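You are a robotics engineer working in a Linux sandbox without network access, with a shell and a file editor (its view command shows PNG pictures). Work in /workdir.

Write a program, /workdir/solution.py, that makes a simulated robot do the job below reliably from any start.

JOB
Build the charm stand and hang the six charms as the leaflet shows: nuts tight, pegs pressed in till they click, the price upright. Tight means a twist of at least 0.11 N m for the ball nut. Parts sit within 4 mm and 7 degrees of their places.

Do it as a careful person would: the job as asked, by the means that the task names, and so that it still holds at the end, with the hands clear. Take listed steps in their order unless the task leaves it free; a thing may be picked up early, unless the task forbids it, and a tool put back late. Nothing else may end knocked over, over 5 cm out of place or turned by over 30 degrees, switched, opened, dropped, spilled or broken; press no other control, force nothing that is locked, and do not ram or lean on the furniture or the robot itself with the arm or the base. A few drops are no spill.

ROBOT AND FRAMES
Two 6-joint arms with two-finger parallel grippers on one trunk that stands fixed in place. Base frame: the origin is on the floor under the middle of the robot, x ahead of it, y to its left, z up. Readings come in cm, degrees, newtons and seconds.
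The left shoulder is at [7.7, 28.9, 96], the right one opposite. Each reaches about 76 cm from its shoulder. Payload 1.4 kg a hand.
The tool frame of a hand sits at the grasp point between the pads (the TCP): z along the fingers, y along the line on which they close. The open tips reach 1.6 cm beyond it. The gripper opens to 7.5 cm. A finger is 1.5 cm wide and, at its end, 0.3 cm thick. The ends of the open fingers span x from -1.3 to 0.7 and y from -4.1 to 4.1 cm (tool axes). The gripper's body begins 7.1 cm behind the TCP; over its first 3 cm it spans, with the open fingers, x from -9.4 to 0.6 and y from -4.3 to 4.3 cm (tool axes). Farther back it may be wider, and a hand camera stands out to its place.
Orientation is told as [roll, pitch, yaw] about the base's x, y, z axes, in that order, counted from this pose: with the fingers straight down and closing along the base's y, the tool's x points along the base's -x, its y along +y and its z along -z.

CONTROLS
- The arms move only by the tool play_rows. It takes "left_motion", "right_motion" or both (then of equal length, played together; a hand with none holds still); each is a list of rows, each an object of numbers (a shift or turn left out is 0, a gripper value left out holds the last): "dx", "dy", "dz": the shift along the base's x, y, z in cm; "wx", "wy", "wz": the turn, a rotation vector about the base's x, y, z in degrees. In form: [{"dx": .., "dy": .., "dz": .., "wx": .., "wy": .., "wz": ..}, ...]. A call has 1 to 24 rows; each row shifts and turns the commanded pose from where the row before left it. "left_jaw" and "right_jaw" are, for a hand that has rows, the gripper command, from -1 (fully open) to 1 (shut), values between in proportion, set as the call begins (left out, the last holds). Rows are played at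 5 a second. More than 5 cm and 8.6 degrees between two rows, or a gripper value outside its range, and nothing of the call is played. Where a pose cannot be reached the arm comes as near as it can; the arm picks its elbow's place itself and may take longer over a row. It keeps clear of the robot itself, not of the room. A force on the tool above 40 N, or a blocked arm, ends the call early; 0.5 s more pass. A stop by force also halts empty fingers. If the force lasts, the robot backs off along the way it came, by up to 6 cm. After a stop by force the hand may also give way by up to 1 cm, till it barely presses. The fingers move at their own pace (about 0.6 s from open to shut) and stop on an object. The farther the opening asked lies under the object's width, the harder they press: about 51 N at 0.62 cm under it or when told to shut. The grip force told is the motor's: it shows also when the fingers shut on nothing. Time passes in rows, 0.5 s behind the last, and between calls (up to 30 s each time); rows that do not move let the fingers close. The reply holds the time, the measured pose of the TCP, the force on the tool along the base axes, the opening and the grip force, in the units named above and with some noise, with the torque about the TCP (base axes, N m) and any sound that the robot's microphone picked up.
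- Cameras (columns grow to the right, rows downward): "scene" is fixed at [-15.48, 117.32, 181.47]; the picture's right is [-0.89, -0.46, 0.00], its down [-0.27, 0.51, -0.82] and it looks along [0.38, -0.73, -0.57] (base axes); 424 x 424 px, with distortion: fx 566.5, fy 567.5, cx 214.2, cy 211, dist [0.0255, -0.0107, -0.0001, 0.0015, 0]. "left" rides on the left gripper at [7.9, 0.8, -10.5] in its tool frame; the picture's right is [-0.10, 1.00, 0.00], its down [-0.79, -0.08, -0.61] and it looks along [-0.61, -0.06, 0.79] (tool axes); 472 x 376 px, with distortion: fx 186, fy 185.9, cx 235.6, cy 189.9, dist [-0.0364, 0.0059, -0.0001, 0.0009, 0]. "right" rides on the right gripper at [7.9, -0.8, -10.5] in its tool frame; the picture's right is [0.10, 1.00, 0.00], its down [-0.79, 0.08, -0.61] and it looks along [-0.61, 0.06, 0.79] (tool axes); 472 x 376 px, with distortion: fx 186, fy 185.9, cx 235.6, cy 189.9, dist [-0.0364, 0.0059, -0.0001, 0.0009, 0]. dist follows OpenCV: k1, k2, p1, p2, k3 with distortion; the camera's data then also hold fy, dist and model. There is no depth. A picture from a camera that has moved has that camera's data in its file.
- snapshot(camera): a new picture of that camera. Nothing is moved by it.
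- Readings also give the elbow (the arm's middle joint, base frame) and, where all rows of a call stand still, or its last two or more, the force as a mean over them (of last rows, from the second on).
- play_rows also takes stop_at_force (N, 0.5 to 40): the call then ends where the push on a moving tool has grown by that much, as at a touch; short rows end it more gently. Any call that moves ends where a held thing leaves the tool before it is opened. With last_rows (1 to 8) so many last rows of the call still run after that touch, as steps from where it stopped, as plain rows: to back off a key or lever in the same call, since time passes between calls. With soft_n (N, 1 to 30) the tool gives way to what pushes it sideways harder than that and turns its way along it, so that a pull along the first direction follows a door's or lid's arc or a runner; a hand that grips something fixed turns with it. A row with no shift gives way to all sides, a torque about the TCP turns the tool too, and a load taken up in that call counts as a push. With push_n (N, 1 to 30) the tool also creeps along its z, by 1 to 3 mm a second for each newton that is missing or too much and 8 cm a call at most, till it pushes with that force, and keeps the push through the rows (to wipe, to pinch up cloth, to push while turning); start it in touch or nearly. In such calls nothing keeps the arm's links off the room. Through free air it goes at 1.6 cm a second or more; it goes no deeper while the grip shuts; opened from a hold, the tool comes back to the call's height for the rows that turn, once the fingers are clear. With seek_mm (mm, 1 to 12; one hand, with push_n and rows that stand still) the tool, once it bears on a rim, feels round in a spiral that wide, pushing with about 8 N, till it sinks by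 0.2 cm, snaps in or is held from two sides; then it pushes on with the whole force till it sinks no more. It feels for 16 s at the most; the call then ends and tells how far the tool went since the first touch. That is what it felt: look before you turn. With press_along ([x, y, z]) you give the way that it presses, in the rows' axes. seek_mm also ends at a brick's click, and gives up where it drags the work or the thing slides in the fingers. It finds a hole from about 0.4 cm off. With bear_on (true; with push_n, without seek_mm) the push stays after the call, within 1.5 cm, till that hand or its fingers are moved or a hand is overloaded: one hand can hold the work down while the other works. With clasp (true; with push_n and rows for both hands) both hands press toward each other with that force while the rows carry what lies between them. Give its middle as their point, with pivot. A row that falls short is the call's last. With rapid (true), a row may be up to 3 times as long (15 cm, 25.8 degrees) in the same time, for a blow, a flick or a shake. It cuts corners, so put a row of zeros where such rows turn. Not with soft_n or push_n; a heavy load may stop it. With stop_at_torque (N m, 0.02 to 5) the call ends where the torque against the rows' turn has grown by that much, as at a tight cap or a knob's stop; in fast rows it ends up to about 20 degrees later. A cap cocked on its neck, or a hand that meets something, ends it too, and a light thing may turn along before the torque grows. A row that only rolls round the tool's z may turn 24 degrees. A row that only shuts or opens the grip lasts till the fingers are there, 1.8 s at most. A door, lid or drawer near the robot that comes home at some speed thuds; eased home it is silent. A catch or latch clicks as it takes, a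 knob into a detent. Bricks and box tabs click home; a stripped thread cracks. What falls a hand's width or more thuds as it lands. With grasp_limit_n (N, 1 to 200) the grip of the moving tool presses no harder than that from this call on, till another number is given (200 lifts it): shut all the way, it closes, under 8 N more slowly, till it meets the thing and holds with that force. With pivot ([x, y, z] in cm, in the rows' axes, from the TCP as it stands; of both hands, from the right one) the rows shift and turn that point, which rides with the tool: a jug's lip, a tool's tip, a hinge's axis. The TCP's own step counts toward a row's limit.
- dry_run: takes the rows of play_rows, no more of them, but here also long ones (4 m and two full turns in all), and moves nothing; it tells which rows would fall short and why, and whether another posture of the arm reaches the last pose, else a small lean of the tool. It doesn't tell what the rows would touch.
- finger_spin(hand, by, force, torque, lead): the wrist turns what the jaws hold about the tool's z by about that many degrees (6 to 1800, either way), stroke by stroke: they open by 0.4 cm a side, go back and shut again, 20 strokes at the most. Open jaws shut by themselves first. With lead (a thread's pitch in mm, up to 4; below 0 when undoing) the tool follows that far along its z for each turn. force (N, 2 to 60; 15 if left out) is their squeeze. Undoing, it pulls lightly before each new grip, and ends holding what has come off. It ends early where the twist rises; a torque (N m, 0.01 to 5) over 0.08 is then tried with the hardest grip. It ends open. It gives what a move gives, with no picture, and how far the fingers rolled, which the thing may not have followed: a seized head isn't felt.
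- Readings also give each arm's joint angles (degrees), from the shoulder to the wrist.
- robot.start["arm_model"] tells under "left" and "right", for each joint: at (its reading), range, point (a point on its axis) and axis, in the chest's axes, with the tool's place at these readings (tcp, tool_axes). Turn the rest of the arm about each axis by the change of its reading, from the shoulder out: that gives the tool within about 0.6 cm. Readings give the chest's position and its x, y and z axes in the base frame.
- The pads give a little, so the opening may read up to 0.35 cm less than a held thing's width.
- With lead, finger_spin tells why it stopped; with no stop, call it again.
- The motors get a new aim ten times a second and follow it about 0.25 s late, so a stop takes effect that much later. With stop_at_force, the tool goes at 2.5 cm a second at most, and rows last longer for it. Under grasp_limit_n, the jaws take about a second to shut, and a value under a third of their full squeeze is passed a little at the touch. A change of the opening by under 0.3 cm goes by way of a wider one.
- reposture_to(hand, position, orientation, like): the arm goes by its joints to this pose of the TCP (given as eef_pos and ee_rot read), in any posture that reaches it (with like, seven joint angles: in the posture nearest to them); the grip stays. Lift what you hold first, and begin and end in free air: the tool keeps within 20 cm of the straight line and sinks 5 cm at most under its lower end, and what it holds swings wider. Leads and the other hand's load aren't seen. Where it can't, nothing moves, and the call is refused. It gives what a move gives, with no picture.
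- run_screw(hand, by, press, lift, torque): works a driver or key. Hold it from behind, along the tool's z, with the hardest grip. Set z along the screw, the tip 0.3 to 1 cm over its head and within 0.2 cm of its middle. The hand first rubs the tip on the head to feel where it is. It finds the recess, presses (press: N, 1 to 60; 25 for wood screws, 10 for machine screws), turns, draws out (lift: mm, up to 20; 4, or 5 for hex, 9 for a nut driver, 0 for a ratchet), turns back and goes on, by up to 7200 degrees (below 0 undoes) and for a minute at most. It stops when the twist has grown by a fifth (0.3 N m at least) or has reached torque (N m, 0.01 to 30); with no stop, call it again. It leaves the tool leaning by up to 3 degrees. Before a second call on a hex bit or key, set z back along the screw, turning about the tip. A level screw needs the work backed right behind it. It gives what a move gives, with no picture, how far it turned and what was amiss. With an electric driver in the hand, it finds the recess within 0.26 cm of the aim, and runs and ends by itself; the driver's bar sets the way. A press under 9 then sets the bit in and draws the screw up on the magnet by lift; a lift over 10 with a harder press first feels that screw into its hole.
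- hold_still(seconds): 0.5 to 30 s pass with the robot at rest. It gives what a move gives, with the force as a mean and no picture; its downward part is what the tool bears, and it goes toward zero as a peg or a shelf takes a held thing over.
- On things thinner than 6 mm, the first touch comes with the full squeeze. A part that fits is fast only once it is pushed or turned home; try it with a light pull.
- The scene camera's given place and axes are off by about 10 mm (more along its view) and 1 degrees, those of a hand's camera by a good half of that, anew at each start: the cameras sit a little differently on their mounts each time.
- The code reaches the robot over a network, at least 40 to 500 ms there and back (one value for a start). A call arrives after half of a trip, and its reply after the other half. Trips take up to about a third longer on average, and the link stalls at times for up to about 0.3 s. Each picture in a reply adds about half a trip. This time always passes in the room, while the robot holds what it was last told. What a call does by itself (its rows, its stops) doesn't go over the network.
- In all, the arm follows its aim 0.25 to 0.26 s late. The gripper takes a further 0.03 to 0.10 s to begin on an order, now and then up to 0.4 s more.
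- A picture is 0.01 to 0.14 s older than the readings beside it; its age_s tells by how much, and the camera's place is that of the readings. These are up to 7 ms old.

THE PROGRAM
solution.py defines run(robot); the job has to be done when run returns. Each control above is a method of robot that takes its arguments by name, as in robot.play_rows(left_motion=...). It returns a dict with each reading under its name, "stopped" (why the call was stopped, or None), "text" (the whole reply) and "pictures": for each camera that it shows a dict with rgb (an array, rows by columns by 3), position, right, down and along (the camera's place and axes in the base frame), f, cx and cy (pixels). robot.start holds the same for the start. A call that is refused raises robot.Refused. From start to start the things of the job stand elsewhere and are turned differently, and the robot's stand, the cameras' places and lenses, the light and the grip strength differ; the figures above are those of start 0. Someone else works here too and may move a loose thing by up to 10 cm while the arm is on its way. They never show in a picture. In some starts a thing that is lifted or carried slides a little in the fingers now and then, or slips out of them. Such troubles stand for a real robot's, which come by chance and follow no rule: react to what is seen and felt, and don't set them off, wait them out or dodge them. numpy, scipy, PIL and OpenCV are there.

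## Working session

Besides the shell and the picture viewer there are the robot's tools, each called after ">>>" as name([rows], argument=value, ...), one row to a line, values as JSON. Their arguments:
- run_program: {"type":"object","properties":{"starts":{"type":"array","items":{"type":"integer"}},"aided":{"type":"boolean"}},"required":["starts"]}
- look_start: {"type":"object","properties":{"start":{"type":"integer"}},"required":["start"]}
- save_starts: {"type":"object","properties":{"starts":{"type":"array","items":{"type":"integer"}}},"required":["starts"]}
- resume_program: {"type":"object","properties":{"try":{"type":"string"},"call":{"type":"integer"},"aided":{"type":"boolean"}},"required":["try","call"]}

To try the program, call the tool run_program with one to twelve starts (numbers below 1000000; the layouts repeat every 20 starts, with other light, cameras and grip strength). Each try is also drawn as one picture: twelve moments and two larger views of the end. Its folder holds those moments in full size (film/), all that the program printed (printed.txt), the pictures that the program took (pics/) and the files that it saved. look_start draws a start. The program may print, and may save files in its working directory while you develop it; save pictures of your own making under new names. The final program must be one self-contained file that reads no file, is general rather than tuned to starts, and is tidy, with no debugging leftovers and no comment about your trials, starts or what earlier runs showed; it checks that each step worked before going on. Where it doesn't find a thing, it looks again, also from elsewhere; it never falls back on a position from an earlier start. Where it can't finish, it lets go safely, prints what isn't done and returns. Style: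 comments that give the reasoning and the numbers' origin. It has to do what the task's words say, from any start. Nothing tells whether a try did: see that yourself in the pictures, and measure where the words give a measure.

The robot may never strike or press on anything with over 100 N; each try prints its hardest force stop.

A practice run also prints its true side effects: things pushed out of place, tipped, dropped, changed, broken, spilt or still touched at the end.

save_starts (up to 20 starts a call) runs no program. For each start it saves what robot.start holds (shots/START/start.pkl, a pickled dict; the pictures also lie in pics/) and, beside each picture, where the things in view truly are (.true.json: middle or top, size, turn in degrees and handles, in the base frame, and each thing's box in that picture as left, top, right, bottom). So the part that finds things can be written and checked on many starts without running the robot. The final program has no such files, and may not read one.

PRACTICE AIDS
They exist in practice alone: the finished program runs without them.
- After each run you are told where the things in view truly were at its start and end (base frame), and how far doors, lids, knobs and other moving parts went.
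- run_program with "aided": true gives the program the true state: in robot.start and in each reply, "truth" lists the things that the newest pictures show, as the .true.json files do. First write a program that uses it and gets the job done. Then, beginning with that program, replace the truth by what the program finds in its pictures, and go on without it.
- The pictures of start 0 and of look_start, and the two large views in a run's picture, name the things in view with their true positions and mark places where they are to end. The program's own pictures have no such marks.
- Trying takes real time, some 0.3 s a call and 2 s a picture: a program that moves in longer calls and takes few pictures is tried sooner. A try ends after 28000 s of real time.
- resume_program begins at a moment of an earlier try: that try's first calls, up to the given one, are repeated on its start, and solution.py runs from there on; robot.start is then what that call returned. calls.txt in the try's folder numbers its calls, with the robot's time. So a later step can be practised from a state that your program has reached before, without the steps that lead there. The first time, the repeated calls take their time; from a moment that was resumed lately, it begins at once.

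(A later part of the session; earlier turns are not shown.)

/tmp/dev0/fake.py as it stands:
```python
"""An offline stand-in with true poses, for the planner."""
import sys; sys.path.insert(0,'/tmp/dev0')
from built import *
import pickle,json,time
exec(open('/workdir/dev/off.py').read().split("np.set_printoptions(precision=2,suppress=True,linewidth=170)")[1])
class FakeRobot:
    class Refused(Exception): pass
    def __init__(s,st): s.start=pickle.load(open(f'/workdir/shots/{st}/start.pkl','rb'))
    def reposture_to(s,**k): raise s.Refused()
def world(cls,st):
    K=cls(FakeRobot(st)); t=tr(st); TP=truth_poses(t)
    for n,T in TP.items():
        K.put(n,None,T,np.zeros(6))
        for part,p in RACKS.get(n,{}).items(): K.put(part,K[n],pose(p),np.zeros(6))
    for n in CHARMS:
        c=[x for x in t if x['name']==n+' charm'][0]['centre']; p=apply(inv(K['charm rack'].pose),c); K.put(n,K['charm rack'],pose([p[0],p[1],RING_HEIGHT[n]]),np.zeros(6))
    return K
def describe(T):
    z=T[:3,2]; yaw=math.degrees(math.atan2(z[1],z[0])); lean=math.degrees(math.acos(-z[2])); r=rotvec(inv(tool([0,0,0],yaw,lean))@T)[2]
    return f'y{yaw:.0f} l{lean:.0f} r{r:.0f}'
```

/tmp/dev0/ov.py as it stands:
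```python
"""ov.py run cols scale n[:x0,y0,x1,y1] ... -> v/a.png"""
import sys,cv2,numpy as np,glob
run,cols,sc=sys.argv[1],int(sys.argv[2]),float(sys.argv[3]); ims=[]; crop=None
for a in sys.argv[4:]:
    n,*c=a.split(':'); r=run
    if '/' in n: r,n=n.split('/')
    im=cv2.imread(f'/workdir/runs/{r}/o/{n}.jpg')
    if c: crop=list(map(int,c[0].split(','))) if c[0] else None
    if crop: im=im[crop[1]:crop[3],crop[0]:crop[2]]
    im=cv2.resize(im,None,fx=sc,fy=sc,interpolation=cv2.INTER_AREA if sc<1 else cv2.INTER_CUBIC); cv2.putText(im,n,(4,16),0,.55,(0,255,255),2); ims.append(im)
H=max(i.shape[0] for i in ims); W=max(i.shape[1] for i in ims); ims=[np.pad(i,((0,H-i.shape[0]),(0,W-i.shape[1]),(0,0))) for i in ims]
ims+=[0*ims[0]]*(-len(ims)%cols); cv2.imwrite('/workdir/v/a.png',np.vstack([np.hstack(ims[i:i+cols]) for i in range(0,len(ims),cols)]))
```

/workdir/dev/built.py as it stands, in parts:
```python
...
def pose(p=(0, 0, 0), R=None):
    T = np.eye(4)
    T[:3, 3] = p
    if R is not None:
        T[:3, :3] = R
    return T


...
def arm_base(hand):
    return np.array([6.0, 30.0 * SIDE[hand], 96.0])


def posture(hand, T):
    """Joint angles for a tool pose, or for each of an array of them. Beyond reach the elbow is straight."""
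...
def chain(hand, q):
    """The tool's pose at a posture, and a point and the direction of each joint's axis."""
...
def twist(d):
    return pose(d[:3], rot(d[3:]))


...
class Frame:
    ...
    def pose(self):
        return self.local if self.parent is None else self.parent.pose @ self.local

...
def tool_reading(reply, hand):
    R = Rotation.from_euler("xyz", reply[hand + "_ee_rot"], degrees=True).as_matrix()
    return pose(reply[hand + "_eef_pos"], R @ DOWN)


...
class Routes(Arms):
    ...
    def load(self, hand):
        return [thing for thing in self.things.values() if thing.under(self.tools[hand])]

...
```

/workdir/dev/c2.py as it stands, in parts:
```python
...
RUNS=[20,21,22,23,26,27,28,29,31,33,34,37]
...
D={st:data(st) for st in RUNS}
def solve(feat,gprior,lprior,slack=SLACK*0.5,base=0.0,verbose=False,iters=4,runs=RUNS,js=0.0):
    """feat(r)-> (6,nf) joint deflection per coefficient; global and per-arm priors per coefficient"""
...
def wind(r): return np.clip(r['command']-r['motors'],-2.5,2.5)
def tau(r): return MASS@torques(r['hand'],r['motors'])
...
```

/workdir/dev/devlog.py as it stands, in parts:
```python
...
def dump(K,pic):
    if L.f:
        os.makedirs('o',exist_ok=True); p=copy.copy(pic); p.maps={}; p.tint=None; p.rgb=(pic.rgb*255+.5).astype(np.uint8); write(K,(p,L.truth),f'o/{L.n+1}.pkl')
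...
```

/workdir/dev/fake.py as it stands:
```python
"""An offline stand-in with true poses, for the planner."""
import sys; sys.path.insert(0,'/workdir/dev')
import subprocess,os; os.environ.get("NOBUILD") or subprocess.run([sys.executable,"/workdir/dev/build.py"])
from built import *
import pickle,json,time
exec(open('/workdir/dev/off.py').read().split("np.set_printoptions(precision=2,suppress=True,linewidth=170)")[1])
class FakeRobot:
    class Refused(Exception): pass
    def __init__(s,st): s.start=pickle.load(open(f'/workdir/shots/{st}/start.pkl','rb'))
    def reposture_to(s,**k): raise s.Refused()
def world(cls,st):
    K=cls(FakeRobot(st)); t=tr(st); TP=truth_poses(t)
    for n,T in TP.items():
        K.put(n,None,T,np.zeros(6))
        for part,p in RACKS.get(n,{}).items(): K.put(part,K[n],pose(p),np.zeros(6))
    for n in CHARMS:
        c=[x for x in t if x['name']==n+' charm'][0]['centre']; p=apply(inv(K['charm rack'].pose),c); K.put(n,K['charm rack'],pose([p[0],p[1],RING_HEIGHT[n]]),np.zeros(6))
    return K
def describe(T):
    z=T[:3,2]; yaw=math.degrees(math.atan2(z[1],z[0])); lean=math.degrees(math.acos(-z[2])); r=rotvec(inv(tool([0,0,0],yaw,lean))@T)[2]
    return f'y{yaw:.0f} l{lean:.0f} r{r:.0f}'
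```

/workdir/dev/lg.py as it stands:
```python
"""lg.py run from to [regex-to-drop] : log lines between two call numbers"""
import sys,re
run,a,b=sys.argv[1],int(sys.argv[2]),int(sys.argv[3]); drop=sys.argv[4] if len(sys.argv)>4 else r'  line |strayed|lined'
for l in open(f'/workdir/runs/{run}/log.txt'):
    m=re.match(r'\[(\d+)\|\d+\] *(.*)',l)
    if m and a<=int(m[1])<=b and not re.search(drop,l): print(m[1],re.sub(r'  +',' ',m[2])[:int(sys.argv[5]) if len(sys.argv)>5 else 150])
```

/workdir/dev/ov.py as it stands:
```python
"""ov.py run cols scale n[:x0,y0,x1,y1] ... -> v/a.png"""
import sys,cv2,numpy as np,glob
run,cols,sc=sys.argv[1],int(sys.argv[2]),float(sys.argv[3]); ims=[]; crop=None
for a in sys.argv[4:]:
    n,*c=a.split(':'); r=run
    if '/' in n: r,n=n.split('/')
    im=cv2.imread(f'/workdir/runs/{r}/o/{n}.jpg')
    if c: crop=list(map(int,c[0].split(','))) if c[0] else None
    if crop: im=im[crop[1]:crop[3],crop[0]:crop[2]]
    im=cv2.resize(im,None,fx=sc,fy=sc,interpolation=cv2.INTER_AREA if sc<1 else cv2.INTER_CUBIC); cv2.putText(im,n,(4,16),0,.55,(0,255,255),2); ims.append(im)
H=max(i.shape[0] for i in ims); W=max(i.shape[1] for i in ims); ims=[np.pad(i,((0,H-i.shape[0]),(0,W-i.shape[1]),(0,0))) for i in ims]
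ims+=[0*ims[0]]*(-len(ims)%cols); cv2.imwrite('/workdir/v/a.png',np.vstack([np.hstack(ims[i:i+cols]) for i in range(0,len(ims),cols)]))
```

```bash
cd /workdir/dev && cat > c3.py <<'E'
from c2 import *
f=lambda r:np.hstack([np.diag(wind(r)),np.diag(tau(r))])
G,loc,S=solve(f,[.3]*6+[1]*6,[0]*12,base=2,verbose=True)
for i,st in enumerate(RUNS):
    s=pickle.load(open(f'/workdir/shots/{st%20}/start.pkl','rb'))
    for k in (0,1): print(st,HANDS[k][0],loc[2*i+k,:6],loc[2*i+k,12:18],s['chest position'] if k else '')
E
python3 c3.py
```

```text
ll -18258 median m 3.4 90% 14.4 2147
 G [-0.37 -0.07 -0.06 -0.07 -0.07 -0.11  0.    0.03  0.01  0.3   0.96  0.29] 
 sd [0.   0.   0.   0.   0.   0.01 1.   0.   0.   0.01 0.03 0.1 ]
 local mean [ 0.19  0.59 -0.2   0.42 -0.18 -0.29  0.11 -0.13  0.07 -0.22  0.15  0.09 -0.1   0.05 -0.05 -0.01 -1.05 -0.01 -0.   -0.   -0.   -0.   -0.   -0.    0.    0.    0.    0.    0.    0.  ] 
 local sd [1.25 0.37 0.45 2.54 1.06 2.43 0.33 0.32 0.74 0.28 0.42 0.38 1.16 0.22 0.26 0.17 0.38 1.39 0.   0.   0.   0.   0.   0.   0.   0.   0.   0.   0.   0.  ]
20 l [-1.43  0.4  -0.48  0.9  -0.25 -0.09] [-0.21 -0.1   0.04  0.03 -0.68 -1.31] 
20 r [ 0.27  0.67 -0.41  1.59  1.15  0.61] [ 0.19 -0.08 -0.15 -0.04 -1.07  0.12] [0.0, -0.0, 95.99]
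21 l [ 0.04  0.41 -0.25  2.89  1.92  1.58] [ 0.92 -0.01 -0.29 -0.09 -0.86 -0.39] 
21 r [-0.2   0.33 -0.11 -1.03 -0.74 -0.4 ] [-0.44 -0.05  0.01 -0.14 -0.89  0.16] [0.03, -0.0, 96.01]
22 l [ 0.08  0.74 -0.06  3.53 -0.07 -3.21] [ 1.12  0.03 -0.13 -0.21 -1.06 -0.13] 
22 r [ 0.33  0.64 -0.12 -0.77 -0.56  4.5 ] [-0.55 -0.2  -0.25 -0.31 -1.36 -0.38] [-0.01, -0.01, 95.99]
23 l [ 0.53  0.6   0.16  2.11 -0.37 -2.12] [ 1.1   0.16 -0.06  0.09 -1.12  0.34] 
23 r [ 3.2   1.27 -0.45 -2.32 -0.81 -0.57] [-1.21  0.04 -0.06 -0.11 -1.68 -3.82] [0.01, 0.01, 96.0]
26 l [ 0.13  0.27 -0.17  2.05 -0.51  0.16] [ 0.83  0.07 -0.01  0.17 -0.63  0.32] 
26 r [ 1.32  1.29 -0.2   2.6  -0.07 -1.86] [ 0.92  0.   -0.37 -0.37 -1.87 -1.53] [0.0, -0.01, 96.0]
27 l [ 2.93  0.54  0.04  5.9  -0.73  3.08] [ 2.06  0.22 -0.32  0.06 -0.99  3.19] 
27 r [ 0.2   0.92 -0.81 -2.57  0.78 -0.19] [-1.71 -0.04  0.1   0.06 -1.02 -0.13] [-0.01, -0.01, 95.99]
28 l [-0.39  0.38 -0.31  0.07 -0.08  3.73] [-0.25  0.49 -0.1   0.12 -1.   -0.5 ] 
28 r [ 0.02  1.1  -0.58 -2.07 -0.2   1.85] [-1.4   0.09 -0.12  0.26 -1.46 -0.31] [-0.01, 0.01, 96.02]
29 l [-0.34  0.62  0.3  -1.48 -0.31  1.12] [-0.84 -0.04  0.12  0.09 -1.35 -0.2 ] 
29 r [-0.02  0.69  0.1  -3.72 -0.76 -4.49] [-1.65  0.02  0.28 -0.2  -0.97 -0.13] [0.0, -0.02, 96.0]
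31 l [ 0.11  0.25 -0.46 -0.8   1.4   1.48] [-0.96 -0.25 -0.06 -0.01 -0.78 -0.08] 
31 r [-0.15  0.06 -0.55 -5.05 -0.21 -1.85] [-2.57 -0.08  0.28  0.08 -0.15 -0.22] [-0.01, 0.01, 95.99]
33 l [-0.16  0.37  0.04  0.8  -0.05 -0.71] [ 0.09 -0.06 -0.12 -0.09 -0.91  0.01] 
33 r [ 0.27 -0.32  0.62  4.08  1.76 -4.73] [ 1.82  0.6  -0.62  0.   -0.8   0.23] [0.01, -0.0, 95.99]
34 l [-1.69  0.76  0.29  0.09 -2.31 -4.17] [-0.25 -0.03 -0.01 -0.06 -1.47 -0.92] 
34 r [-2.31  0.38 -0.36  1.74  0.69 -2.23] [ 0.45  0.11 -0.34 -0.05 -0.95  2.59] [-0.0, -0.0, 96.02]
37 l [ 2.46  0.88 -1.52 -0.41 -1.74  1.76] [-0.94  0.59  0.74  0.38 -0.58  2.96] 
37 r [-0.61  1.    0.56  1.92 -2.17 -0.11] [ 1.04 -0.29  0.16  0.07 -1.5  -0.17] [-0.01, 0.02, 96.01]
```

```bash
cd /workdir/dev && cat > c3.py <<'E'
from c2 import *
B=np.array([1.5,.4,.4,.3,1,0])
f=lambda r:np.hstack([np.diag(wind(r)),np.diag(tau(r))])
G,loc,S=solve(f,[.3]*6+[1]*6,[0]*12,base=B,verbose=True)
s=np.tile([1,-1],12)[:,None]
A=np.c_[np.ones(24),loc[:,:6]]
Y_=loc[:,12:17]*np.where([0,1,0,1,0],s,1)
c=np.linalg.lstsq(A,Y_,rcond=None)[0]; print(c.T); print((Y_-A@c).std(0))
for sl in (.25,.12): solve(f,[.3]*6+[1]*6,[0]*12,base=B,slack=SLACK*sl)
for js in (.05,.1): solve(f,[.3]*6+[1]*6,[0]*12,base=B,slack=SLACK*.12,js=np.array([1,.6,.6,1,1,1])*js)
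kw=dict(base=B,slack=SLACK*.12,js=np.array([1,.6,.6,1,1,1])*.07)
print('no tau'); solve(lambda r:np.diag(wind(r)),[.3]*6,[0]*6,**kw)
print('play'); g=lambda r:np.hstack([np.diag(wind(r)),np.diag(tau(r)),np.diag(np.tanh(wind(r)/.3)),np.diag(np.tanh(tau(r)/.1))]); G,loc,S=solve(g,[.3]*6+[1]*18,[0]*24,**kw); print(G.reshape(-1,6))
print('local'); G,loc,S=solve(g,[.3]*6+[1]*18,[0]*6+[0,.02,.02,.1,.3,.3]+[.1]*6+[0,0,0,.1,.1,.1],**kw); print(G.reshape(-1,6),loc[:,18:].std(0).reshape(-1,6))
print('scale'); g2=lambda r:np.hstack([g(r),np.diag(np.radians(r['motors']-[0,40,80,0,90,0]))]); G,loc,S=solve(g2,[.3]*6+[1]*24,[0]*24+[.3]*6,**kw); print(G.reshape(-1,6),loc[:,18:].std(0).reshape(-1,6))
E
python3 c3.py
```

```text
ll -18714 median m 3.3 90% 14.2 2147
 G [-0.37 -0.07 -0.06 -0.07 -0.07 -0.11  0.    0.03  0.01  0.3   0.95  0.28] 
 sd [0.   0.   0.   0.   0.   0.01 1.   0.   0.   0.01 0.03 0.1 ]
 local mean [-0.1   0.59 -0.2   0.42 -0.18 -0.3   0.1  -0.14  0.07 -0.23  0.17  0.08 -0.1   0.04 -0.04 -0.01 -1.04 -0.   -0.   -0.   -0.   -0.   -0.   -0.    0.    0.    0.    0.    0.    0.  ] 
 local sd [0.34 0.36 0.44 2.53 1.06 2.42 0.34 0.32 0.75 0.28 0.42 0.36 1.16 0.21 0.24 0.16 0.37 0.   0.   0.   0.   0.   0.   0.   0.   0.   0.   0.   0.   0.  ]
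[[-0.2   0.27  0.04  0.46  0.41 -0.09 -0.01]
 [-0.02  0.32  0.05 -0.15  0.01 -0.2   0.04]
 [-0.01  0.1  -0.14 -0.24 -0.03 -0.16 -0.01]
 [ 0.03  0.15  0.02 -0.07  0.   -0.08  0.01]
 [-0.57  0.02 -0.99 -0.51  0.   -0.07 -0.02]]
[0.14 0.1  0.14 0.14 0.13]
ll -17283 median m 5.7 90% 27.5 2147
ll -13485 median m 9.3 90% 53.6 2147
ll -19008 median m 3.9 90% 17.8 2147
ll -18096 median m 2.4 90% 9.8 2147
no tau
ll -17219 median m 3.8 90% 14.7 2147
play
ll -19720 median m 2.9 90% 11.4 2147
[[-0.17 -0.08 -0.12 -0.18 -0.04 -0.11]
 [ 0.    0.03  0.    0.32  0.43  0.51]
 [-0.12  0.01  0.08  0.12 -0.03  0.01]
 [ 0.    0.46 -0.12  0.03  0.14 -0.02]]
local
ll -19929 median m 2.5 90% 10.7 2147
[[-0.14 -0.06 -0.1  -0.15 -0.06 -0.11]
 [ 0.    0.03  0.    0.32  0.32  0.5 ]
 [-0.14 -0.    0.06  0.09 -0.02  0.01]
 [ 0.    0.49 -0.12  0.04  0.17 -0.01]] [[0.   0.   0.   0.   0.   0.  ]
 [0.   0.02 0.01 0.07 0.18 0.06]
 [0.05 0.03 0.03 0.05 0.03 0.03]
 [0.   0.   0.   0.05 0.06 0.05]]
scale
ll -19806 median m 2.7 90% 10.6 2147
[[-0.17 -0.08 -0.13 -0.17 -0.05 -0.11]
 [ 0.    0.01  0.    0.55  0.31  0.36]
 [-0.12  0.01  0.08  0.12 -0.03  0.01]
 [ 0.    0.62 -0.11 -0.    0.15  0.  ]
 [ 0.05  0.22  0.11  0.2  -0.01  0.02]] [[0.   0.   0.   0.   0.   0.  ]
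 [0.   0.   0.   0.   0.   0.  ]
 [0.   0.   0.   0.   0.   0.  ]
 [0.   0.   0.   0.   0.   0.  ]
 [0.08 0.19 0.14 0.13 0.11 0.05]]
```

```bash
cd /workdir/dev && cat > c3.py <<'E'
from c2 import *
B=np.array([1.5,.4,.4,.3,1,0]); kw=dict(base=B,slack=SLACK*.12,js=np.array([1,.6,.6,1,1,1])*.07)
def trig(r):
    q=np.radians(r['motors']); lean=np.pi-q[1]-q[2]-q[3]; side=q[4]-np.pi/2; roll=q[5]; s,c=np.sin,np.cos
    fs=[(1,s(q[1])),(1,s(q[1]+q[2]-.24)),(2,s(q[1]+q[2]-.24)),(3,s(lean)),(3,c(lean)*c(roll)),(3,c(lean)*s(roll)*s(side)),(4,c(lean)*s(side)),(4,c(lean)*s(roll)),(5,s(lean)*s(roll)),(5,c(lean)*s(side)*c(roll))]
    F=np.zeros((6,len(fs)))
    for k,(j,v) in enumerate(fs): F[j,k]=v
    return F
g=lambda r:np.hstack([np.diag(wind(r)),trig(r)]); G,loc,S=solve(g,[.3]*6+[2]*10,[0]*16,**kw); print(G)
g=lambda r:np.hstack([np.diag(wind(r)),trig(r),np.diag(r['q']-r['motors']+FLEX*wind(r))[:,:1]]); G,loc,S=solve(g,[.3]*6+[2]*11,[0]*17,**kw); print(G)
g=lambda r:np.hstack([np.diag(wind(r)),trig(r),np.diag(r['q']-r['motors']+FLEX*wind(r))[:,:1],np.diag(np.clip(r['command']-r['motors'],-1,1))]); G,loc,S=solve(g,[.3]*6+[2]*17,[0]*23,**kw); print(G)
g=lambda r:np.hstack([np.diag(wind(r)),trig(r)[:,[0,3,4,6,7,8]],np.diag(r['q']-r['motors']+FLEX*wind(r))[:,:1]]); G,loc,S=solve(g,[.3]*6+[2]*7,[0]*13,**kw); print(G,loc.mean(0)[:18],loc.std(0)[:18],sep='\n')
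rows=[r for st in RUNS for r in D[st]]
for nm,sel in (('load',[r for r in rows if 'rail' in r['load']]),('big wind',[r for r in rows if np.abs(r['command']-r['motors']).max()>3])): print(nm,len(sel),np.median([r['m'] for r in sel]),np.median([np.linalg.solve(r['Jq'],r['e']) for r in sel],0))
pickle.dump((G,loc),open('/tmp/calG.pkl','wb'))
# base shift against the start posture's jacobian
res=[]
for i,st in enumerate(RUNS):
    s=pickle.load(open(f'/workdir/shots/{st%20}/start.pkl','rb'))
    for k,h in enumerate(HANDS):
        x=loc[2*i+k]; out=[]
        for T in (tool_reading(s,h),pose((30,15*SIDE[h],98),DOWN),pose((30,20*SIDE[h],95),DOWN)):
            q=posture(h,T); Bs=pose(arm_base(h)); out+=list((Bs@twist(x[12:18])@inv(Bs)@chain(h,q+x[:6]+g(dict(motors=q,command=q,q=q))@G)[0])[:3,3]-T[:3,3])
        res.append(out)
print(np.mean(res,0),np.std(res,0))
E
python3 c3.py
```

```text
ll -19042 median m 3.1 90% 12.9 2147
[-0.36 -0.07 -0.06 -0.08 -0.06 -0.1   0.25  0.78 -0.55  0.5  -0.11 -0.02 -0.48  0.03 -0.06  0.06]
ll -19443 median m 3.0 90% 12.7 2147
[-0.23 -0.07 -0.06 -0.08 -0.07 -0.1   0.24  0.8  -0.57  0.51 -0.1  -0.   -0.49  0.01 -0.06  0.04  0.48]
ll -20063 median m 2.8 90% 11.1 2147
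[-0.09 -0.08 -0.14 -0.25 -0.01 -0.12  0.23  0.79 -0.6   0.54 -0.06 -0.02 -0.49  0.01 -0.06  0.04  0.39 -0.19  0.02  0.12  0.23 -0.07  0.03]
ll -19177 median m 3.0 90% 13.4 2147
[-0.23 -0.07 -0.06 -0.07 -0.07 -0.1   0.27  0.49 -0.03 -0.54  0.03 -0.06  0.49]
[-0.09  0.81 -0.14  0.36 -0.16 -0.37  0.1  -0.15  0.09 -0.23  0.17  0.05 -0.12  0.04 -0.   -0.   -1.05 -0.  ]
[0.33 0.36 0.49 2.52 1.05 2.45 0.33 0.32 0.73 0.29 0.44 0.41 1.16 0.23 0.26 0.16 0.35 0.  ]
load 107 2.9806129032600786 [-0.02 -0.28  0.09  0.08  0.11  0.11]
big wind 130 9.547116834124234 [-0.03 -0.23  0.44 -0.41 -0.06 -0.02]
[-0.18  0.24  0.12 -0.19  0.14  0.14 -0.18  0.09  0.19] [0.25 0.5  0.17 0.2  0.53 0.21 0.15 0.4  0.21]
```

```bash
cd /workdir && python3 dev/lg.py 033_start21 290 364 'line|strayed|PECK|touched|pressed' 130 | grep -v "LOOK.*\(left\|right\) *$" | head -40; python3 dev/lg.py 033_start34 468 520 'line|strayed|PECK|touched|pressed' 130 | grep -v "LOOK.*\(left\|right\) *$" | head -30
```

```text
294 LOOK 98 left peg0:0.54/24
295 LOOK 99 right peg0:0.00/7 peg1:0.44/80
295 PLACED peg 1 95 0.48 [-0.03 0.01 -0.05] [-0. -0.31 -0.14] [(56.7, -3.9, 89.5, -89.0, 90), (54.2, -15.4, 89.5, -89.0, 90)] [(54.5, 
295 DONE peg 2 129 s cpu 41
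295 CHECKPOINT peg_2 call 295
295 STEP stand within reach
295 DONE stand within reach 0 s cpu 41
295 CHECKPOINT stand_within_reach call 295
295 STEP peg 3
295 peg plans [[(4.2, 'peg 2', 'left'), (6.3, 'peg 5', 'right')], [(5.0, 'peg 2', 'left'), (8.1, 'peg 5', 'right')]]
295 PLAN peg 2 left [-4.98 0. 0.67] [ 0.77 0. -0.64] False
298 CHECK peg 2 13 0.77
300 LOOK 101 left peg2:0.56/9 peg4:0.50/20 nut0:0.44/9
300 CHECK peg 2 9 0.56
301 at grip [0.08 0.08 0.08] [0.05 0. 0. ]
302 clasp peg 2 left 1.48 of 1.4
304 LOOK 102 left plinth:0.55/110 pegrack:0.00/139 peg2:0.67/9 peg3:0.00/33 peg4:0.00/37 peg5:0.00/43 cloud:0.00/6 butterfly:0.00/16 h
304 PICKED peg 2 9 0.67
306 LOOK 103 left price:0.54/39 peg0:0.46/24 peg1:0.58/19 peg2:0.43/14 house:0.50/8
307 !! play_rows heard: thud
310 LOOK 104 right plinth:0.45/40 price:0.00/15 peg0:0.04/23 peg1:0.50/66 peg2:0.57/60
312 LOOK 105 left price:0.46/52 peg1:0.26/23 peg2:0.71/7
313 LOOK 106 right plinth:0.40/45 kitrack:0.00/10 price:0.00/17 peg0:0.08/24 peg1:0.51/65 peg2:0.41/56
320 LOOK 107 left price:0.56/52 peg0:0.46/26 peg2:0.70/10
321 LOOK 108 right plinth:0.54/65 kitrack:0.17/23 price:0.00/19 peg0:0.38/29 peg2:0.35/55
324 !! play_rows stopped in row 6 (right hand): the arm was blocked (hand on something outside); the commanded pose is now the measure
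327 LOOK 109 left peg0:0.48/25 peg1:0.39/23 peg2:0.33/12
328 LOOK 110 right kitrack:0.15/26 price:0.11/9 post0:0.52/21 peg0:0.33/24 peg2:0.77/66
332 LOOK 111 left peg0:0.57/28 peg1:0.45/22 peg2:0.80/10
333 LOOK 112 right peg0:0.13/31 peg2:0.68/59
338 LOOK 113 left peg0:0.59/29 peg1:0.38/24 peg2:0.62/13
339 LOOK 114 right kitrack:0.00/10 peg0:0.10/31 peg2:0.77/47
341 !! play_rows stopped in row 6 (right hand): the arm was blocked (hand on something outside); the commanded pose is now the measure
344 LOOK 115 left peg1:0.44/25 peg2:0.56/9
345 LOOK 116 right kitrack:0.06/31 price:0.09/11 post0:0.50/14 peg0:0.16/19 peg1:0.57/54 peg2:0.69/58
346 !! play_rows heard: snap | stopped in row 10 (right hand): the arm was blocked (hand on something outside); the commanded pose is 
354 LOOK 117 left peg0:0.53/30 peg1:0.44/25
355 LOOK 118 right peg0:0.14/29
355 PLACED peg 2 78 0.79 [-0.01 -0.01 -0.06] [-0. -0.42 0.26] [(56.8, -3.9, 89.5, -89.0, 90), (54.2, -15.4, 89.5, -89.0, 90)] [(54.5, 
355 DONE peg 3 233 s cpu 48
468 LOOK 172 left peg1:0.42/26
469 LOOK 173 right peg0:0.04/24 peg1:0.59/56
469 PLACED peg 2 83 0.77 [-0.03 -0.02 -0.03] [-0. -0.1 0.46] [(57.5, -4.6, 89.5, -88.0, 90), (55.2, -16.1, 89.5, -88.0, 90)] [(55.3, -
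469 DONE peg 3 82 s cpu 67
469 CHECKPOINT peg_3 call 469
469 STEP stand within reach
469 DONE stand within reach 0 s cpu 67
469 CHECKPOINT stand_within_reach call 469
469 STEP peg 4
469 peg plans [[(4.5, 'peg 3', 'left'), (4.9, 'peg 5', 'right')], [(4.7, 'peg 3', 'left'), (6.1, 'peg 5', 'right')]]
469 PLAN peg 3 left [-4.98 0. 0.67] [ 0.77 0. -0.64] False
472 LOOK 174 left cloud:0.00/7 house:0.57/14
472 CHECK peg 3 10 0.9
474 LOOK 175 left peg3:0.58/12 cloud:0.27/11
474 CHECK peg 3 12 0.58
475 at grip [0.06 0.05 0.1 ] [-0.02 0.08 0.16]
476 clasp peg 3 left 1.48 of 1.4
478 LOOK 176 left plinth:0.36/106 post1:0.54/26 pegrack:0.00/150 peg3:0.79/14 peg4:0.19/26 peg5:0.00/40 cloud:0.55/11
478 PICKED peg 3 14 0.79
479 !! play_rows heard: thud
480 surprise plinth 12.64 19.21 8.29
480 LOOK 177 left peg1:0.32/25 peg2:0.55/20 peg3:0.78/9
481 !! play_rows heard: thud
482 LOOK 178 right peg1:0.00/21 peg3:0.88/65
484 LOOK 179 left peg1:0.55/29 peg2:0.20/25 peg3:0.67/12
485 LOOK 180 right peg1:0.00/19 peg2:0.54/48 peg3:0.79/75
491 LOOK 181 left peg1:0.56/27 peg2:0.52/23 peg3:0.67/12
492 LOOK 182 right peg1:0.00/23 peg2:0.53/47 peg3:0.77/64
494 !! play_rows stopped in row 6 (right hand): the arm was blocked (hand on something outside); the commanded pose is now the measure
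497 LOOK 183 left peg2:0.41/22 peg3:0.43/7
```

```bash
cd /workdir && python3 dev/ov.py 033_start21 3 0.62 100 101 102 104 033_start34/175 033_start34/176
```

```text
(no output)
```

View /workdir/v/a.png

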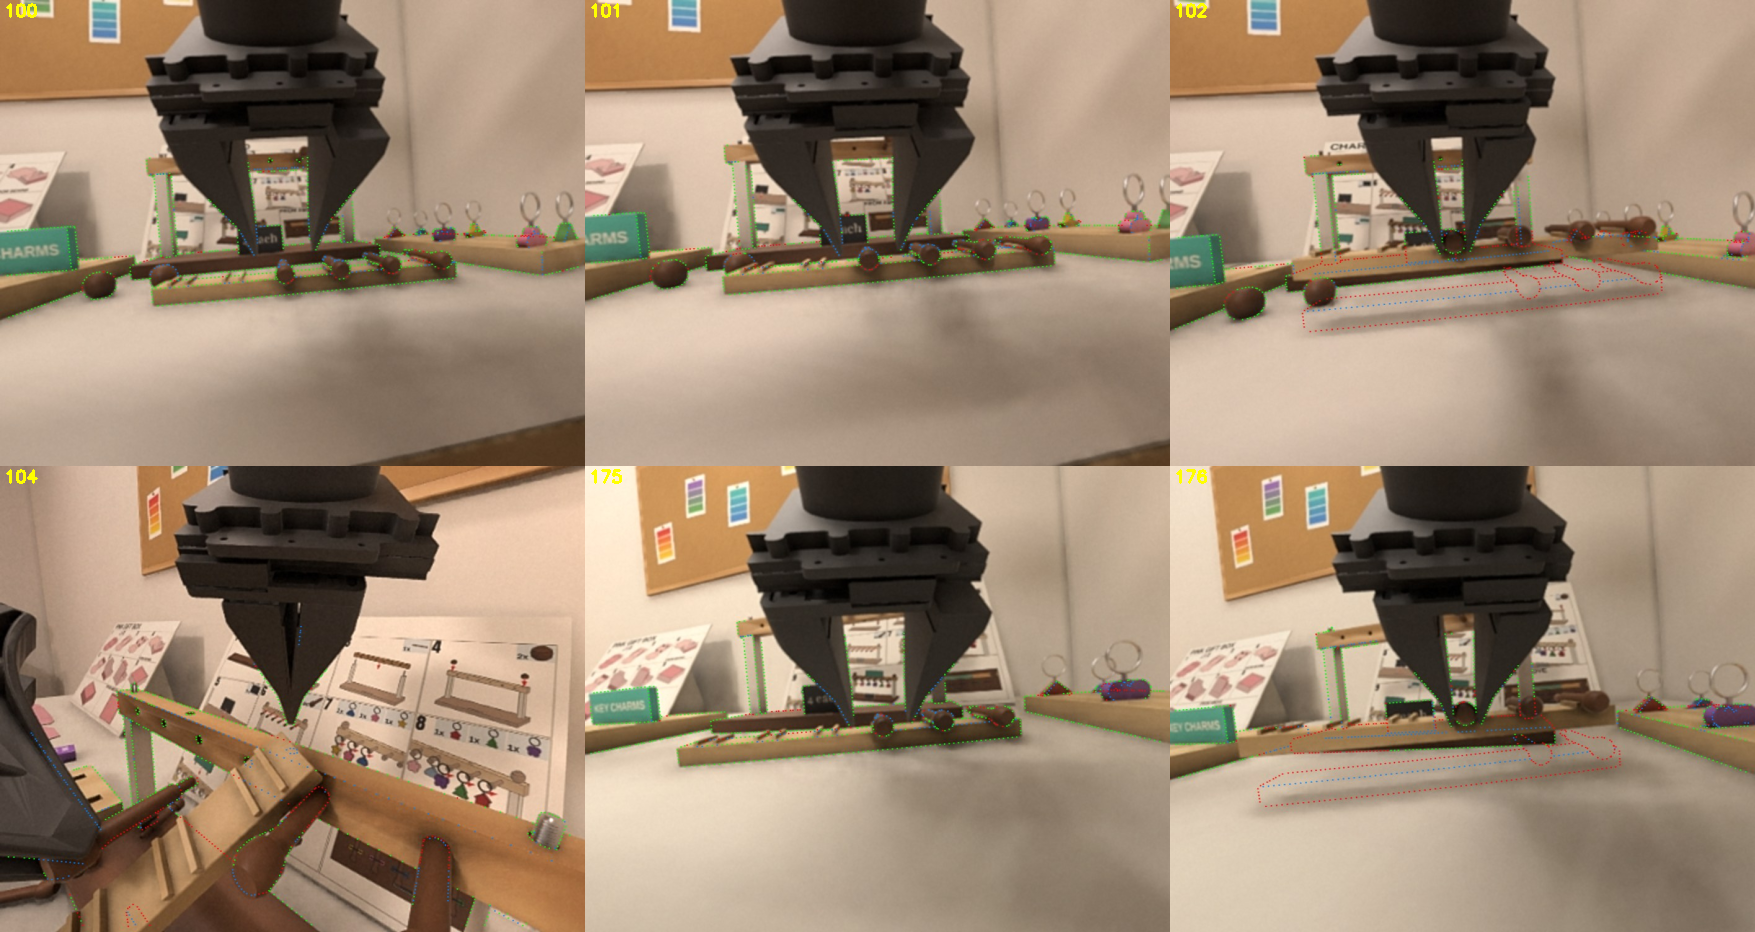

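```bash
cd /workdir && for k in peg post rail nut price header '\(star\|flower\|cloud\|butterfly\|tree\|house\)'; do echo "$k: $(grep -h "clasp $k" runs/033_start*/log.txt | sed -E 's/.* (left|right) ([0-9.-]+) of ([0-9.]+)/\2\/\3/' | sort | uniq -c | awk '{printf "%s x%s, ",$2,$1}')"; done; grep -h "PLAN peg" runs/033_start*/log.txt | sed -E 's/.*(left|right)//' | sort | uniq -c; for s in 20 21 22 23 26 27 28 29 34; do echo "$s $(grep -c 'thud' runs/033_start$s/log.txt) thuds: $(grep 'thud\|left the tool' runs/033_start$s/log.txt | cut -d'|' -f1 | tr -d '[' | tr '\n' ' ')"; done; python3 dev/lg.py 033_start27 945 1003 'line|strayed|LOOK' 170
```

```text
peg: 0.0/1.4 x13, 0.7/1.4 x1, 1.22/1.4 x8, 1.23/1.4 x9, 1.24/1.4 x1, 1.25/1.4 x6, 1.26/1.4 x1, 1.47/1.4 x1, 1.48/1.4 x2, 
post: 1.7/1.8 x4, 1.71/1.8 x16, 1.72/1.8 x7, 1.73/1.8 x3, 
rail: 1.75/1.8 x3, 1.76/1.8 x5, 1.77/1.8 x1, 1.78/1.8 x1, 1.79/1.8 x1, 2.33/2.4 x2, 2.34/2.4 x4, 2.35/2.4 x2, 2.36/2.4 x2, 
nut: 1.94/2.6 x1, 2.17/2.6 x1, 2.34/2.6 x1, 2.35/2.6 x2, 2.36/2.6 x1, 2.4/2.6 x1, 2.43/2.6 x1, 
price: 0.0/0.5 x2, 5.88/6.0 x2, 5.89/6.0 x4, 5.9/6.0 x2, 5.93/6.0 x1, 
header: 0.9/1.0 x4, 0.91/1.0 x1, 4.44/4.57 x1, 
\(star\|flower\|cloud\|butterfly\|tree\|house\): 0.0/2.8 x4, 0.77/0.8 x1, 1.73/0.8 x1, 2.69/2.8 x8, 2.7/2.8 x2, 2.71/2.8 x7, 
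     30  [-4.98  0.    0.67] [ 0.77  0.   -0.64] False
     13  [-4.98  0.   -0.67] [ 0.77 -0.    0.64] False
20 0 thuds: 
21 2 thuds: 307 549 
22 0 thuds: 
23 7 thuds: 617 618 built.Failed: stopped in row 21 (right hand): the held thing left the tool; the commanded pose is now the measured one 654 784 808 872 954 959        0. , 0. , 0. , 1. ]]), out=array(0., 0., 1.]), depth=1.5, tips=(0, 4.6, -1.5), (0, -4.6, -1.5)], mouths=('rail', (0, 4.6, 2.4)), ('rail', (0, -4.6, 2.4))]),) stopped in row 24 (left hand): the held thing left the tool; the commanded pose is now the measured one ^^^^^^^^^^^^^^^^^^^^^^^^^^^^^^^^^^^^^^^^^^^^^ built.Failed: stopped in row 24 (left hand): the held thing left the tool; the commanded pose is now the measured one 1028 
26 0 thuds: 
27 1 thuds: 1113 
28 0 thuds: 
29 0 thuds: 
34 2 thuds: 479 481 
945 PLACED price 53 0.96 [ 0.01 0.01 -0.05] [-0.03 0.14 0.05] [(55.2, -1.6, 77.1, -101.0, 0)] [(58.6, -2.3, 74.9, -101.0, 0)]
945 DONE price 366 s cpu 67
945 CHECKPOINT price call 945
945 STEP stand within reach
945 DONE stand within reach 0 s cpu 67
945 CHECKPOINT stand_within_reach call 945
945 STEP peg 1
945 peg plans [[(7.6, 'peg 0', 'left'), (8.0, 'peg 5', 'right')], [(6.4, 'peg 0', 'left'), (6.4, 'peg 5', 'right')]]
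945 PLAN peg 0 left [-4.98 0. -0.67] [ 0.77 -0. 0.64] False
947 CHECK peg 0 12 0.75
949 CHECK peg 0 11 0.73
952 at grip [-0.95 0.12 -0.16] [-0.85 -1.76 -0.31]
953 clasp peg 0 left 0.7 of 1.4
964 peg plans [[(7.6, 'peg 0', 'left'), (8.2, 'peg 5', 'right')], [(6.3, 'peg 0', 'left'), (6.6, 'peg 5', 'right')]]
964 PLAN peg 0 left [-4.98 0. 0.67] [ 0.77 0. -0.64] False
966 CHECK peg 0 14 0.86
968 CHECK peg 0 12 0.58
971 at grip [-0.56 0.21 -0.17] [-1.1 -1.43 -0.24]
972 clasp peg 0 left 1.23 of 1.4
974 PICKED peg 0 15 0.87
979 surprise kit rack 6.88 12.63 11.92
979 surprise rail 3.67 8.16 15.44
979 surprise peg 0 8.22 16.75 7.38
993 touched [-0.01 0.24 0.41]
996 !! play_rows stopped in row 6 (right hand): the arm was blocked (hand on something outside); the commanded pose is now the measured one
1001 FAILED press_peg () out of reach 408, in probe
```

```bash
cd /workdir && for a in "22 676 708" "28 274 305" "26 980 1012" "23 478 503" "29 886 979"; do set -- $a; echo "== $1"; python3 dev/lg.py 033_start$1 $2 $3 'line|strayed|LOOK|CHECK|STEP|DONE|PLACED|surprise|PICKED|at grip' 190; grep -A9 "^\[$(($3-1))|.*FAILED" runs/033_start$1/log.txt | grep -E "^    [a-z]" | cut -c1-140 | head -3; done
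```

```text
== 22
676 peg plans [[(4.6, 'peg 5', 'right'), (5.7, 'peg 2', 'left')], [(4.8, 'peg 2', 'left'), (6.5, 'peg 5', 'right')]]
676 PLAN peg 2 left [-4.98 0. 0.67] [ 0.77 0. -0.64] False
683 clasp peg 2 left 1.22 of 1.4
697 touched [ 0.1 -0.02 -0.05]
699 !! play_rows stopped in row 6 (right hand): the arm was blocked (hand on something outside); the commanded pose is now the measured one
703 PECK peg 2 0 [ True] [-0.01 0. 0. ] [ 0.62 0.05 -0.03] [(61.5, -4.4, 89.5, -90.0, 89), (58.8, -15.9, 89.6, -90.0, 90)]
704 !! play_rows heard: snap | stopped in row 10 (left hand): the arm was blocked; the commanded pose is now the measured one
706 pressed 14 heard: snap
707 FAILED press_peg () out of reach in press_peg
    unhook()
    self.move(other, shifted(self.tools[other].pose, 2.2 * Z))
    self.glide({hand: self.straight(hand, poses)}, pace, **options)
== 28
274 peg plans [[(4.8, 'peg 2', 'right'), (5.7, 'peg 0', 'left')], [(5.1, 'peg 0', 'left'), (5.6, 'peg 2', 'right')]]
274 PLAN peg 2 right [-4.98 0. 0.67] [ 0.77 0. -0.64] False
281 clasp peg 2 right 1.23 of 1.4
293 touched [ 0.08 -0.04 0.04]
296 !! play_rows stopped in row 6 (left hand): the arm was blocked (hand on something outside); the commanded pose is now the measured one
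300 PECK peg 2 0 [ True] [ 0. -0.01 -0. ] [ 0.65 -0.25 -0.01] [(58.9, -1.4, 89.5, -101.0, 90), (43.4, 12.5, 75.8, -93.0, 90)]
301 !! play_rows heard: snap | stopped in row 10 (left hand): the arm was blocked (hand on something outside); the commanded pose is now the measured one
303 pressed 14 heard: snap
304 FAILED press_peg () out of reach in press_peg
    unhook()
    self.move(other, shifted(self.tools[other].pose, 2.2 * Z))
    self.glide({hand: self.straight(hand, poses)}, pace, **options)
== 26
980 peg plans [[(4.9, 'peg 4', 'left'), (6.2, 'peg 5', 'right')], [(4.7, 'peg 4', 'left'), (7.7, 'peg 5', 'right')]]
980 PLAN peg 4 left [-4.98 0. 0.67] [ 0.77 0. -0.64] False
982 !! play_rows left hand out of reach, approached as far as the arm can: row 14 (row 14: the arm would meet the robot's body; short by 0.8 cm and 3.0 degrees)
982 REFUSED reposture_to it found no way there; nothing moved
989 clasp peg 4 left 1.26 of 1.4
1004 touched [-0.1 0.28 -0.49]
1006 !! play_rows stopped in row 6 (right hand): the arm was blocked (hand on something outside); the commanded pose is now the measured one
1011 FAILED press_peg () out of reach 408, in probe
    unhook()
    self.move(other, shifted(self.tools[other].pose, 2.2 * Z))
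    self.glide({hand: self.straight(hand, poses)}, pace, **options)
== 23
478 peg plans [[(8.8, 'peg 0', 'left'), (9.2, 'peg 0', 'right')]]
478 PLAN peg 0 left [-4.98 0. 0.67] [ 0.77 0. -0.64] False
485 clasp peg 0 left 1.22 of 1.4
502 touched [-0.02 0. 0.02]
    self.settle(other, rail.pose @ G, 0.2, 2)
    self.move(hand, T)
    self.glide({hand: self.straight(hand, poses)}, pace, **options)
== 29
886 peg plans [[(8.1, 'peg 5', 'right'), (9.7, 'peg 0', 'left')], [(6.4, 'peg 5', 'right'), (8.2, 'peg 0', 'left')]]
886 PLAN peg 5 right [-4.98 0. 0.67] [ 0.77 0. -0.64] False
893 clasp peg 5 right 1.22 of 1.4
912 touched [-0.21 0.1 -0.49]
922 PECK peg 5 0 [False] [-0. 0. -0.01] [-0.3 0.1 -0.53] [(61.5, 4.0, 89.5, -97.0, 90), (44.8, 3.6, 75.8, -72.0, 90)]
928 touched [-0.13 0.19 -0.4 ]
938 PECK peg 5 1 [False] [-0.22 0.04 0.02] [-0.29 0.17 -0.42] [(61.6, 4.0, 89.5, -97.0, 90), (44.8, 3.6, 75.8, -72.0, 90)]
942 touched [-0.16 0.06 -0.38]
945 !! play_rows stopped in row 6 (left hand): the arm was blocked (hand on something outside); the commanded pose is now the measured one
954 PECK peg 5 2 [False] [-0.27 -0.01 -0. ] [-0.18 0. -0.38] [(61.7, 3.9, 89.5, -96.0, 90), (44.8, 3.6, 75.8, -72.0, 90)]
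961 touched [-0.15 0. -0.58]
971 PECK peg 5 3 [False] [-0.25 0.06 0.02] [-0.54 -2.18 0.01] [(63.1, 3.5, 89.5, -101.0, 90), (44.8, 3.6, 75.8, -72.0, 90)]
978 touched [-0.1 0.18 -0.33]
    self.settle(other, rail.pose @ G, 0.2, 2)
    self.move(hand, T)
    self.glide({hand: self.straight(hand, poses)}, pace, **options)
```

```bash
cd /workdir; python3 dev/lg.py 033_start29 896 928 'strayed|LOOK|CHECK|STEP|DONE|PLACED|PICKED|at grip' 150; grep -E "^\[(89[5-9]|9[01][0-9])\|" runs/033_start29/trace.txt | sed -E 's/ +/ /g' | cut -c1-170
```

```text
897 surprise kit rack 5.0 11.48 6.25
899 surprise peg 5 0.84 9.19 11.57
902 line [-0. -0.08 -0.44] [0.06]
903 line [-0.01 -0.09 -0.24] [0.06]
904 line [-0. -0.06 -0.23] [0.07]
905 line [0. 0.04 0.14] [-0.01]
906 line [0. 0.02 0.22] [-0.06]
907 line [-0.01 -0.08 -0.11] [0.05]
908 line [-0.01 -0.08 -0.11] [0.05]
909 line [-0. -0.03 -0.07] [0.09]
909 lined [-0.6 0.04 -0.08] [0.1 0.1 0.1]
912 touched [-0.21 0.1 -0.49]
916 surprise plinth 10.33 14.73 9.18
917 surprise plinth 9.74 19.45 11.76
922 PECK peg 5 0 [False] [-0. 0. -0.01] [-0.3 0.1 -0.53] [(61.5, 4.0, 89.5, -97.0, 90), (44.8, 3.6, 75.8, -72.0, 90)]
922 line [-0.01 -0.16 -1.09] [0.15]
923 line [-0.02 -0.18 0.01] [-0.21]
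924 line [-0.01 -0.15 0.06] [-0.22]
925 line [0. 0.02 0.05] [-0.04]
925 lined [-0.68 0.1 0.07] [0.07 0.06 0.06]
928 touched [-0.13 0.19 -0.4 ]
[896|1572] right 16 aim [54.88 16.05 88.6 ] miss [-0.03 -0.4 -0.48] dq [-0.1 -0.11 0.76 -0.05 0.53 -0.43] q [ 42. 53. 80. -19. 98. 75.] w 1.22
[898|1577] left 16 aim [65.53 19.77 92.89] miss [ 0.23 -0.46 0.23] dq [ 0.1 0.07 0.05 -1.08 -1.01 1.15] q [ 3. 58. 39. 44. 66. 5.] w 0.0
[900|1579] right 4 aim [56.25 15.58 89.3 ] miss [-0.01 -0.24 -0.47] dq [-0.01 0.13 0.05 0.69 0.51 -0.18] q [ 42. 54. 77. -16. 103. 76.] w 1.22
[903|1581] right 0 aim [56.42 15.56 89.22] miss [-0.13 -0.13 -0.22] dq [ 0. -0.16 0.53 -0.05 0.03 -0.05] q [ 42. 54. 77. -17. 103. 76.] w 1.22
[904|1582] right 0 aim [56.36 15.5 89.2 ] miss [-0.08 -0.04 -0.18] dq [ 0. 0.01 -0.08 0.62 -0.06 0.1 ] q [ 42. 54. 77. -17. 103. 77.] w 1.22
[905|1583] right 0 aim [56.35 15.52 89.2 ] miss [0.02 0.04 0.1 ] dq [ 0. -0.02 0.09 -0.37 -0.05 -0.02] q [ 42. 54. 77. -18. 103. 77.] w 1.22
[906|1584] right 0 aim [56.35 15.51 89.22] miss [ 0.06 -0.01 0.05] dq [ 0. 0.02 -0.07 -0.09 0.13 -0.26] q [ 42. 54. 77. -18. 103. 75.] w 1.22
[907|1585] right 0 aim [56.35 15.47 89.14] miss [-0.06 -0.05 -0.12] dq [ 0. -0.05 0.02 0.37 -0.01 -0.27] q [ 42. 54. 77. -17. 103. 75.] w 1.22
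[908|1586] right 0 aim [56.31 15.47 89.12] miss [-0.01 -0.01 -0.05] dq [ 0. 0.02 0.04 -0.05 0. -0.21] q [ 42. 54. 77. -17. 103. 77.] w 1.22
[909|1587] right 0 aim [56.26 15.55 89.12] miss [ 0.02 -0. 0.02] dq [ 0.01 0.01 -0.05 0.08 0.09 0.28] q [ 42. 54. 77. -17. 103. 78.] w 1.22
[910|1589] right 4 aim [57.45 15.39 89.14] miss [-0.37 0.06 -0.35] dq [ 0.21 -0.14 0.45 0.37 -0.14 -0.26] q [ 41. 56. 74. -15. 102. 76.] w 1.22
[913|1592] left 3 aim [65.88 19.89 90.64] miss [ 0.25 -0.19 0.04] dq [-0.13 0.36 -0.25 -0.79 -0.94 0.85] q [ 3. 61. 37. 44. 66. 5.] w 0.0
[914|1593] left 1 aim [65.89 19.89 90.65] miss [-0.2 -0.38 -0.16] dq [ 0.07 0.77 -1.12 1.01 -0.99 0.78] q [ 3. 62. 36. 46. 66. 5.] w 0.0
[919|1599] left 3 aim [65.65 19.36 92.74] miss [ 0.37 -0.04 -0.1 ] dq [-0. 0.36 -0.12 -1.03 0.01 0.29] q [ 3. 64. 27. 51. 66. 6.] w 0.0
```

```bash
cd /workdir && python3 dev/lg.py 033_start22 201 300 'strayed|LOOK|CHECK|STEP|DONE|PLACED|PICKED|at grip|line|surprise|!!' 110;  python3 dev/lg.py 033_start26 369 470 'strayed|LOOK|CHECK|STEP|DONE|PLACED|PICKED|at grip|line|surprise|!!' 110
```

```text
201 peg plans [[(4.6, 'peg 5', 'right'), (6.8, 'peg 0', 'left')], [(4.9, 'peg 0', 'left'), (7.5, 'peg 5', 'right')
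201 PLAN peg 0 left [-4.98 0. 0.67] [ 0.77 0. -0.64] False
207 clasp peg 0 left 1.22 of 1.4
221 touched [-0.16 0.13 -0.29]
231 PECK peg 0 0 [False] [-0. 0. -0.] [ 0.15 0.42 -0.11] [(61.3, -4.7, 89.5, -90.0, 90), (57.0, -16.4, 89.6, -93.0
237 touched [-0.12 -0.26 -0.25]
247 PECK peg 0 1 [False] [ 0.14 -0.09 0.01] [ 0.14 -0.02 -0.12] [(61.3, -4.7, 89.5, -90.0, 90), (57.1, -16.7, 89.6
253 touched [-0.14 -0.41 -0.09]
263 PECK peg 0 2 [False] [ 0.14 -0.13 0.02] [ 0.13 -0. -0.11] [(61.3, -4.7, 89.5, -90.0, 90), (57.2, -16.7, 89.5, 
269 touched [-0.14 -0.16 -0.16]
279 PECK peg 0 3 [False] [ 0.14 0.15 -0.03] [ 0.14 0.2 -0.11] [(61.3, -4.7, 89.5, -90.0, 90), (57.1, -16.5, 89.5, 
283 touched [-0.13 -0.33 -0.21]
293 PECK peg 0 4 [False] [ 0.14 -0.12 -0. ] [ 0.16 -0.05 -0.14] [(61.3, -4.7, 89.5, -90.0, 90), (57.2, -16.6, 89.5
300 touched [-0.16 -0.11 -0.29]
369 peg plans [[(3.9, 'peg 2', 'left'), (6.0, 'peg 5', 'right')], [(4.7, 'peg 2', 'left'), (7.9, 'peg 5', 'right')
369 PLAN peg 2 left [-4.98 0. 0.67] [ 0.77 0. -0.64] False
377 clasp peg 2 left 1.25 of 1.4
393 touched [-0.27 -0.11 -0.04]
402 PECK peg 2 0 [False] [ 0.01 -0.01 0. ] [ 0.14 -0.25 -0.04] [(58.9, -5.6, 89.5, -90.0, 90), (56.2, -17.1, 89.5,
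406 touched [-0.12 0.21 -0.19]
417 PECK peg 2 1 [False] [ 0.12 -0.03 0.02] [-0.12 0.15 -0.32] [(59.0, -5.6, 89.5, -90.0, 90), (56.2, -17.1, 89.5,
423 touched [-0.12 0.03 -0.22]
432 PECK peg 2 2 [False] [ 0.07 -0.01 0.02] [-0.03 -0.19 -0.15] [(59.0, -5.6, 89.5, -90.0, 90), (56.2, -17.1, 89.5
436 touched [-0.28 -0.04 -0.05]
445 PECK peg 2 3 [False] [ 0.06 -0.05 0.05] [-0.04 -0.33 -0.04] [(59.0, -5.6, 89.5, -90.0, 90), (56.2, -17.0, 89.5
450 touched [-0.15 0.21 -0.39]
461 PECK peg 2 4 [False] [ 0.06 0.07 -0.01] [-0.11 0.07 -0.44] [(59.0, -5.6, 89.5, -90.0, 90), (56.2, -17.0, 89.5,
468 touched [-0.11 0.3 -0.34]
```

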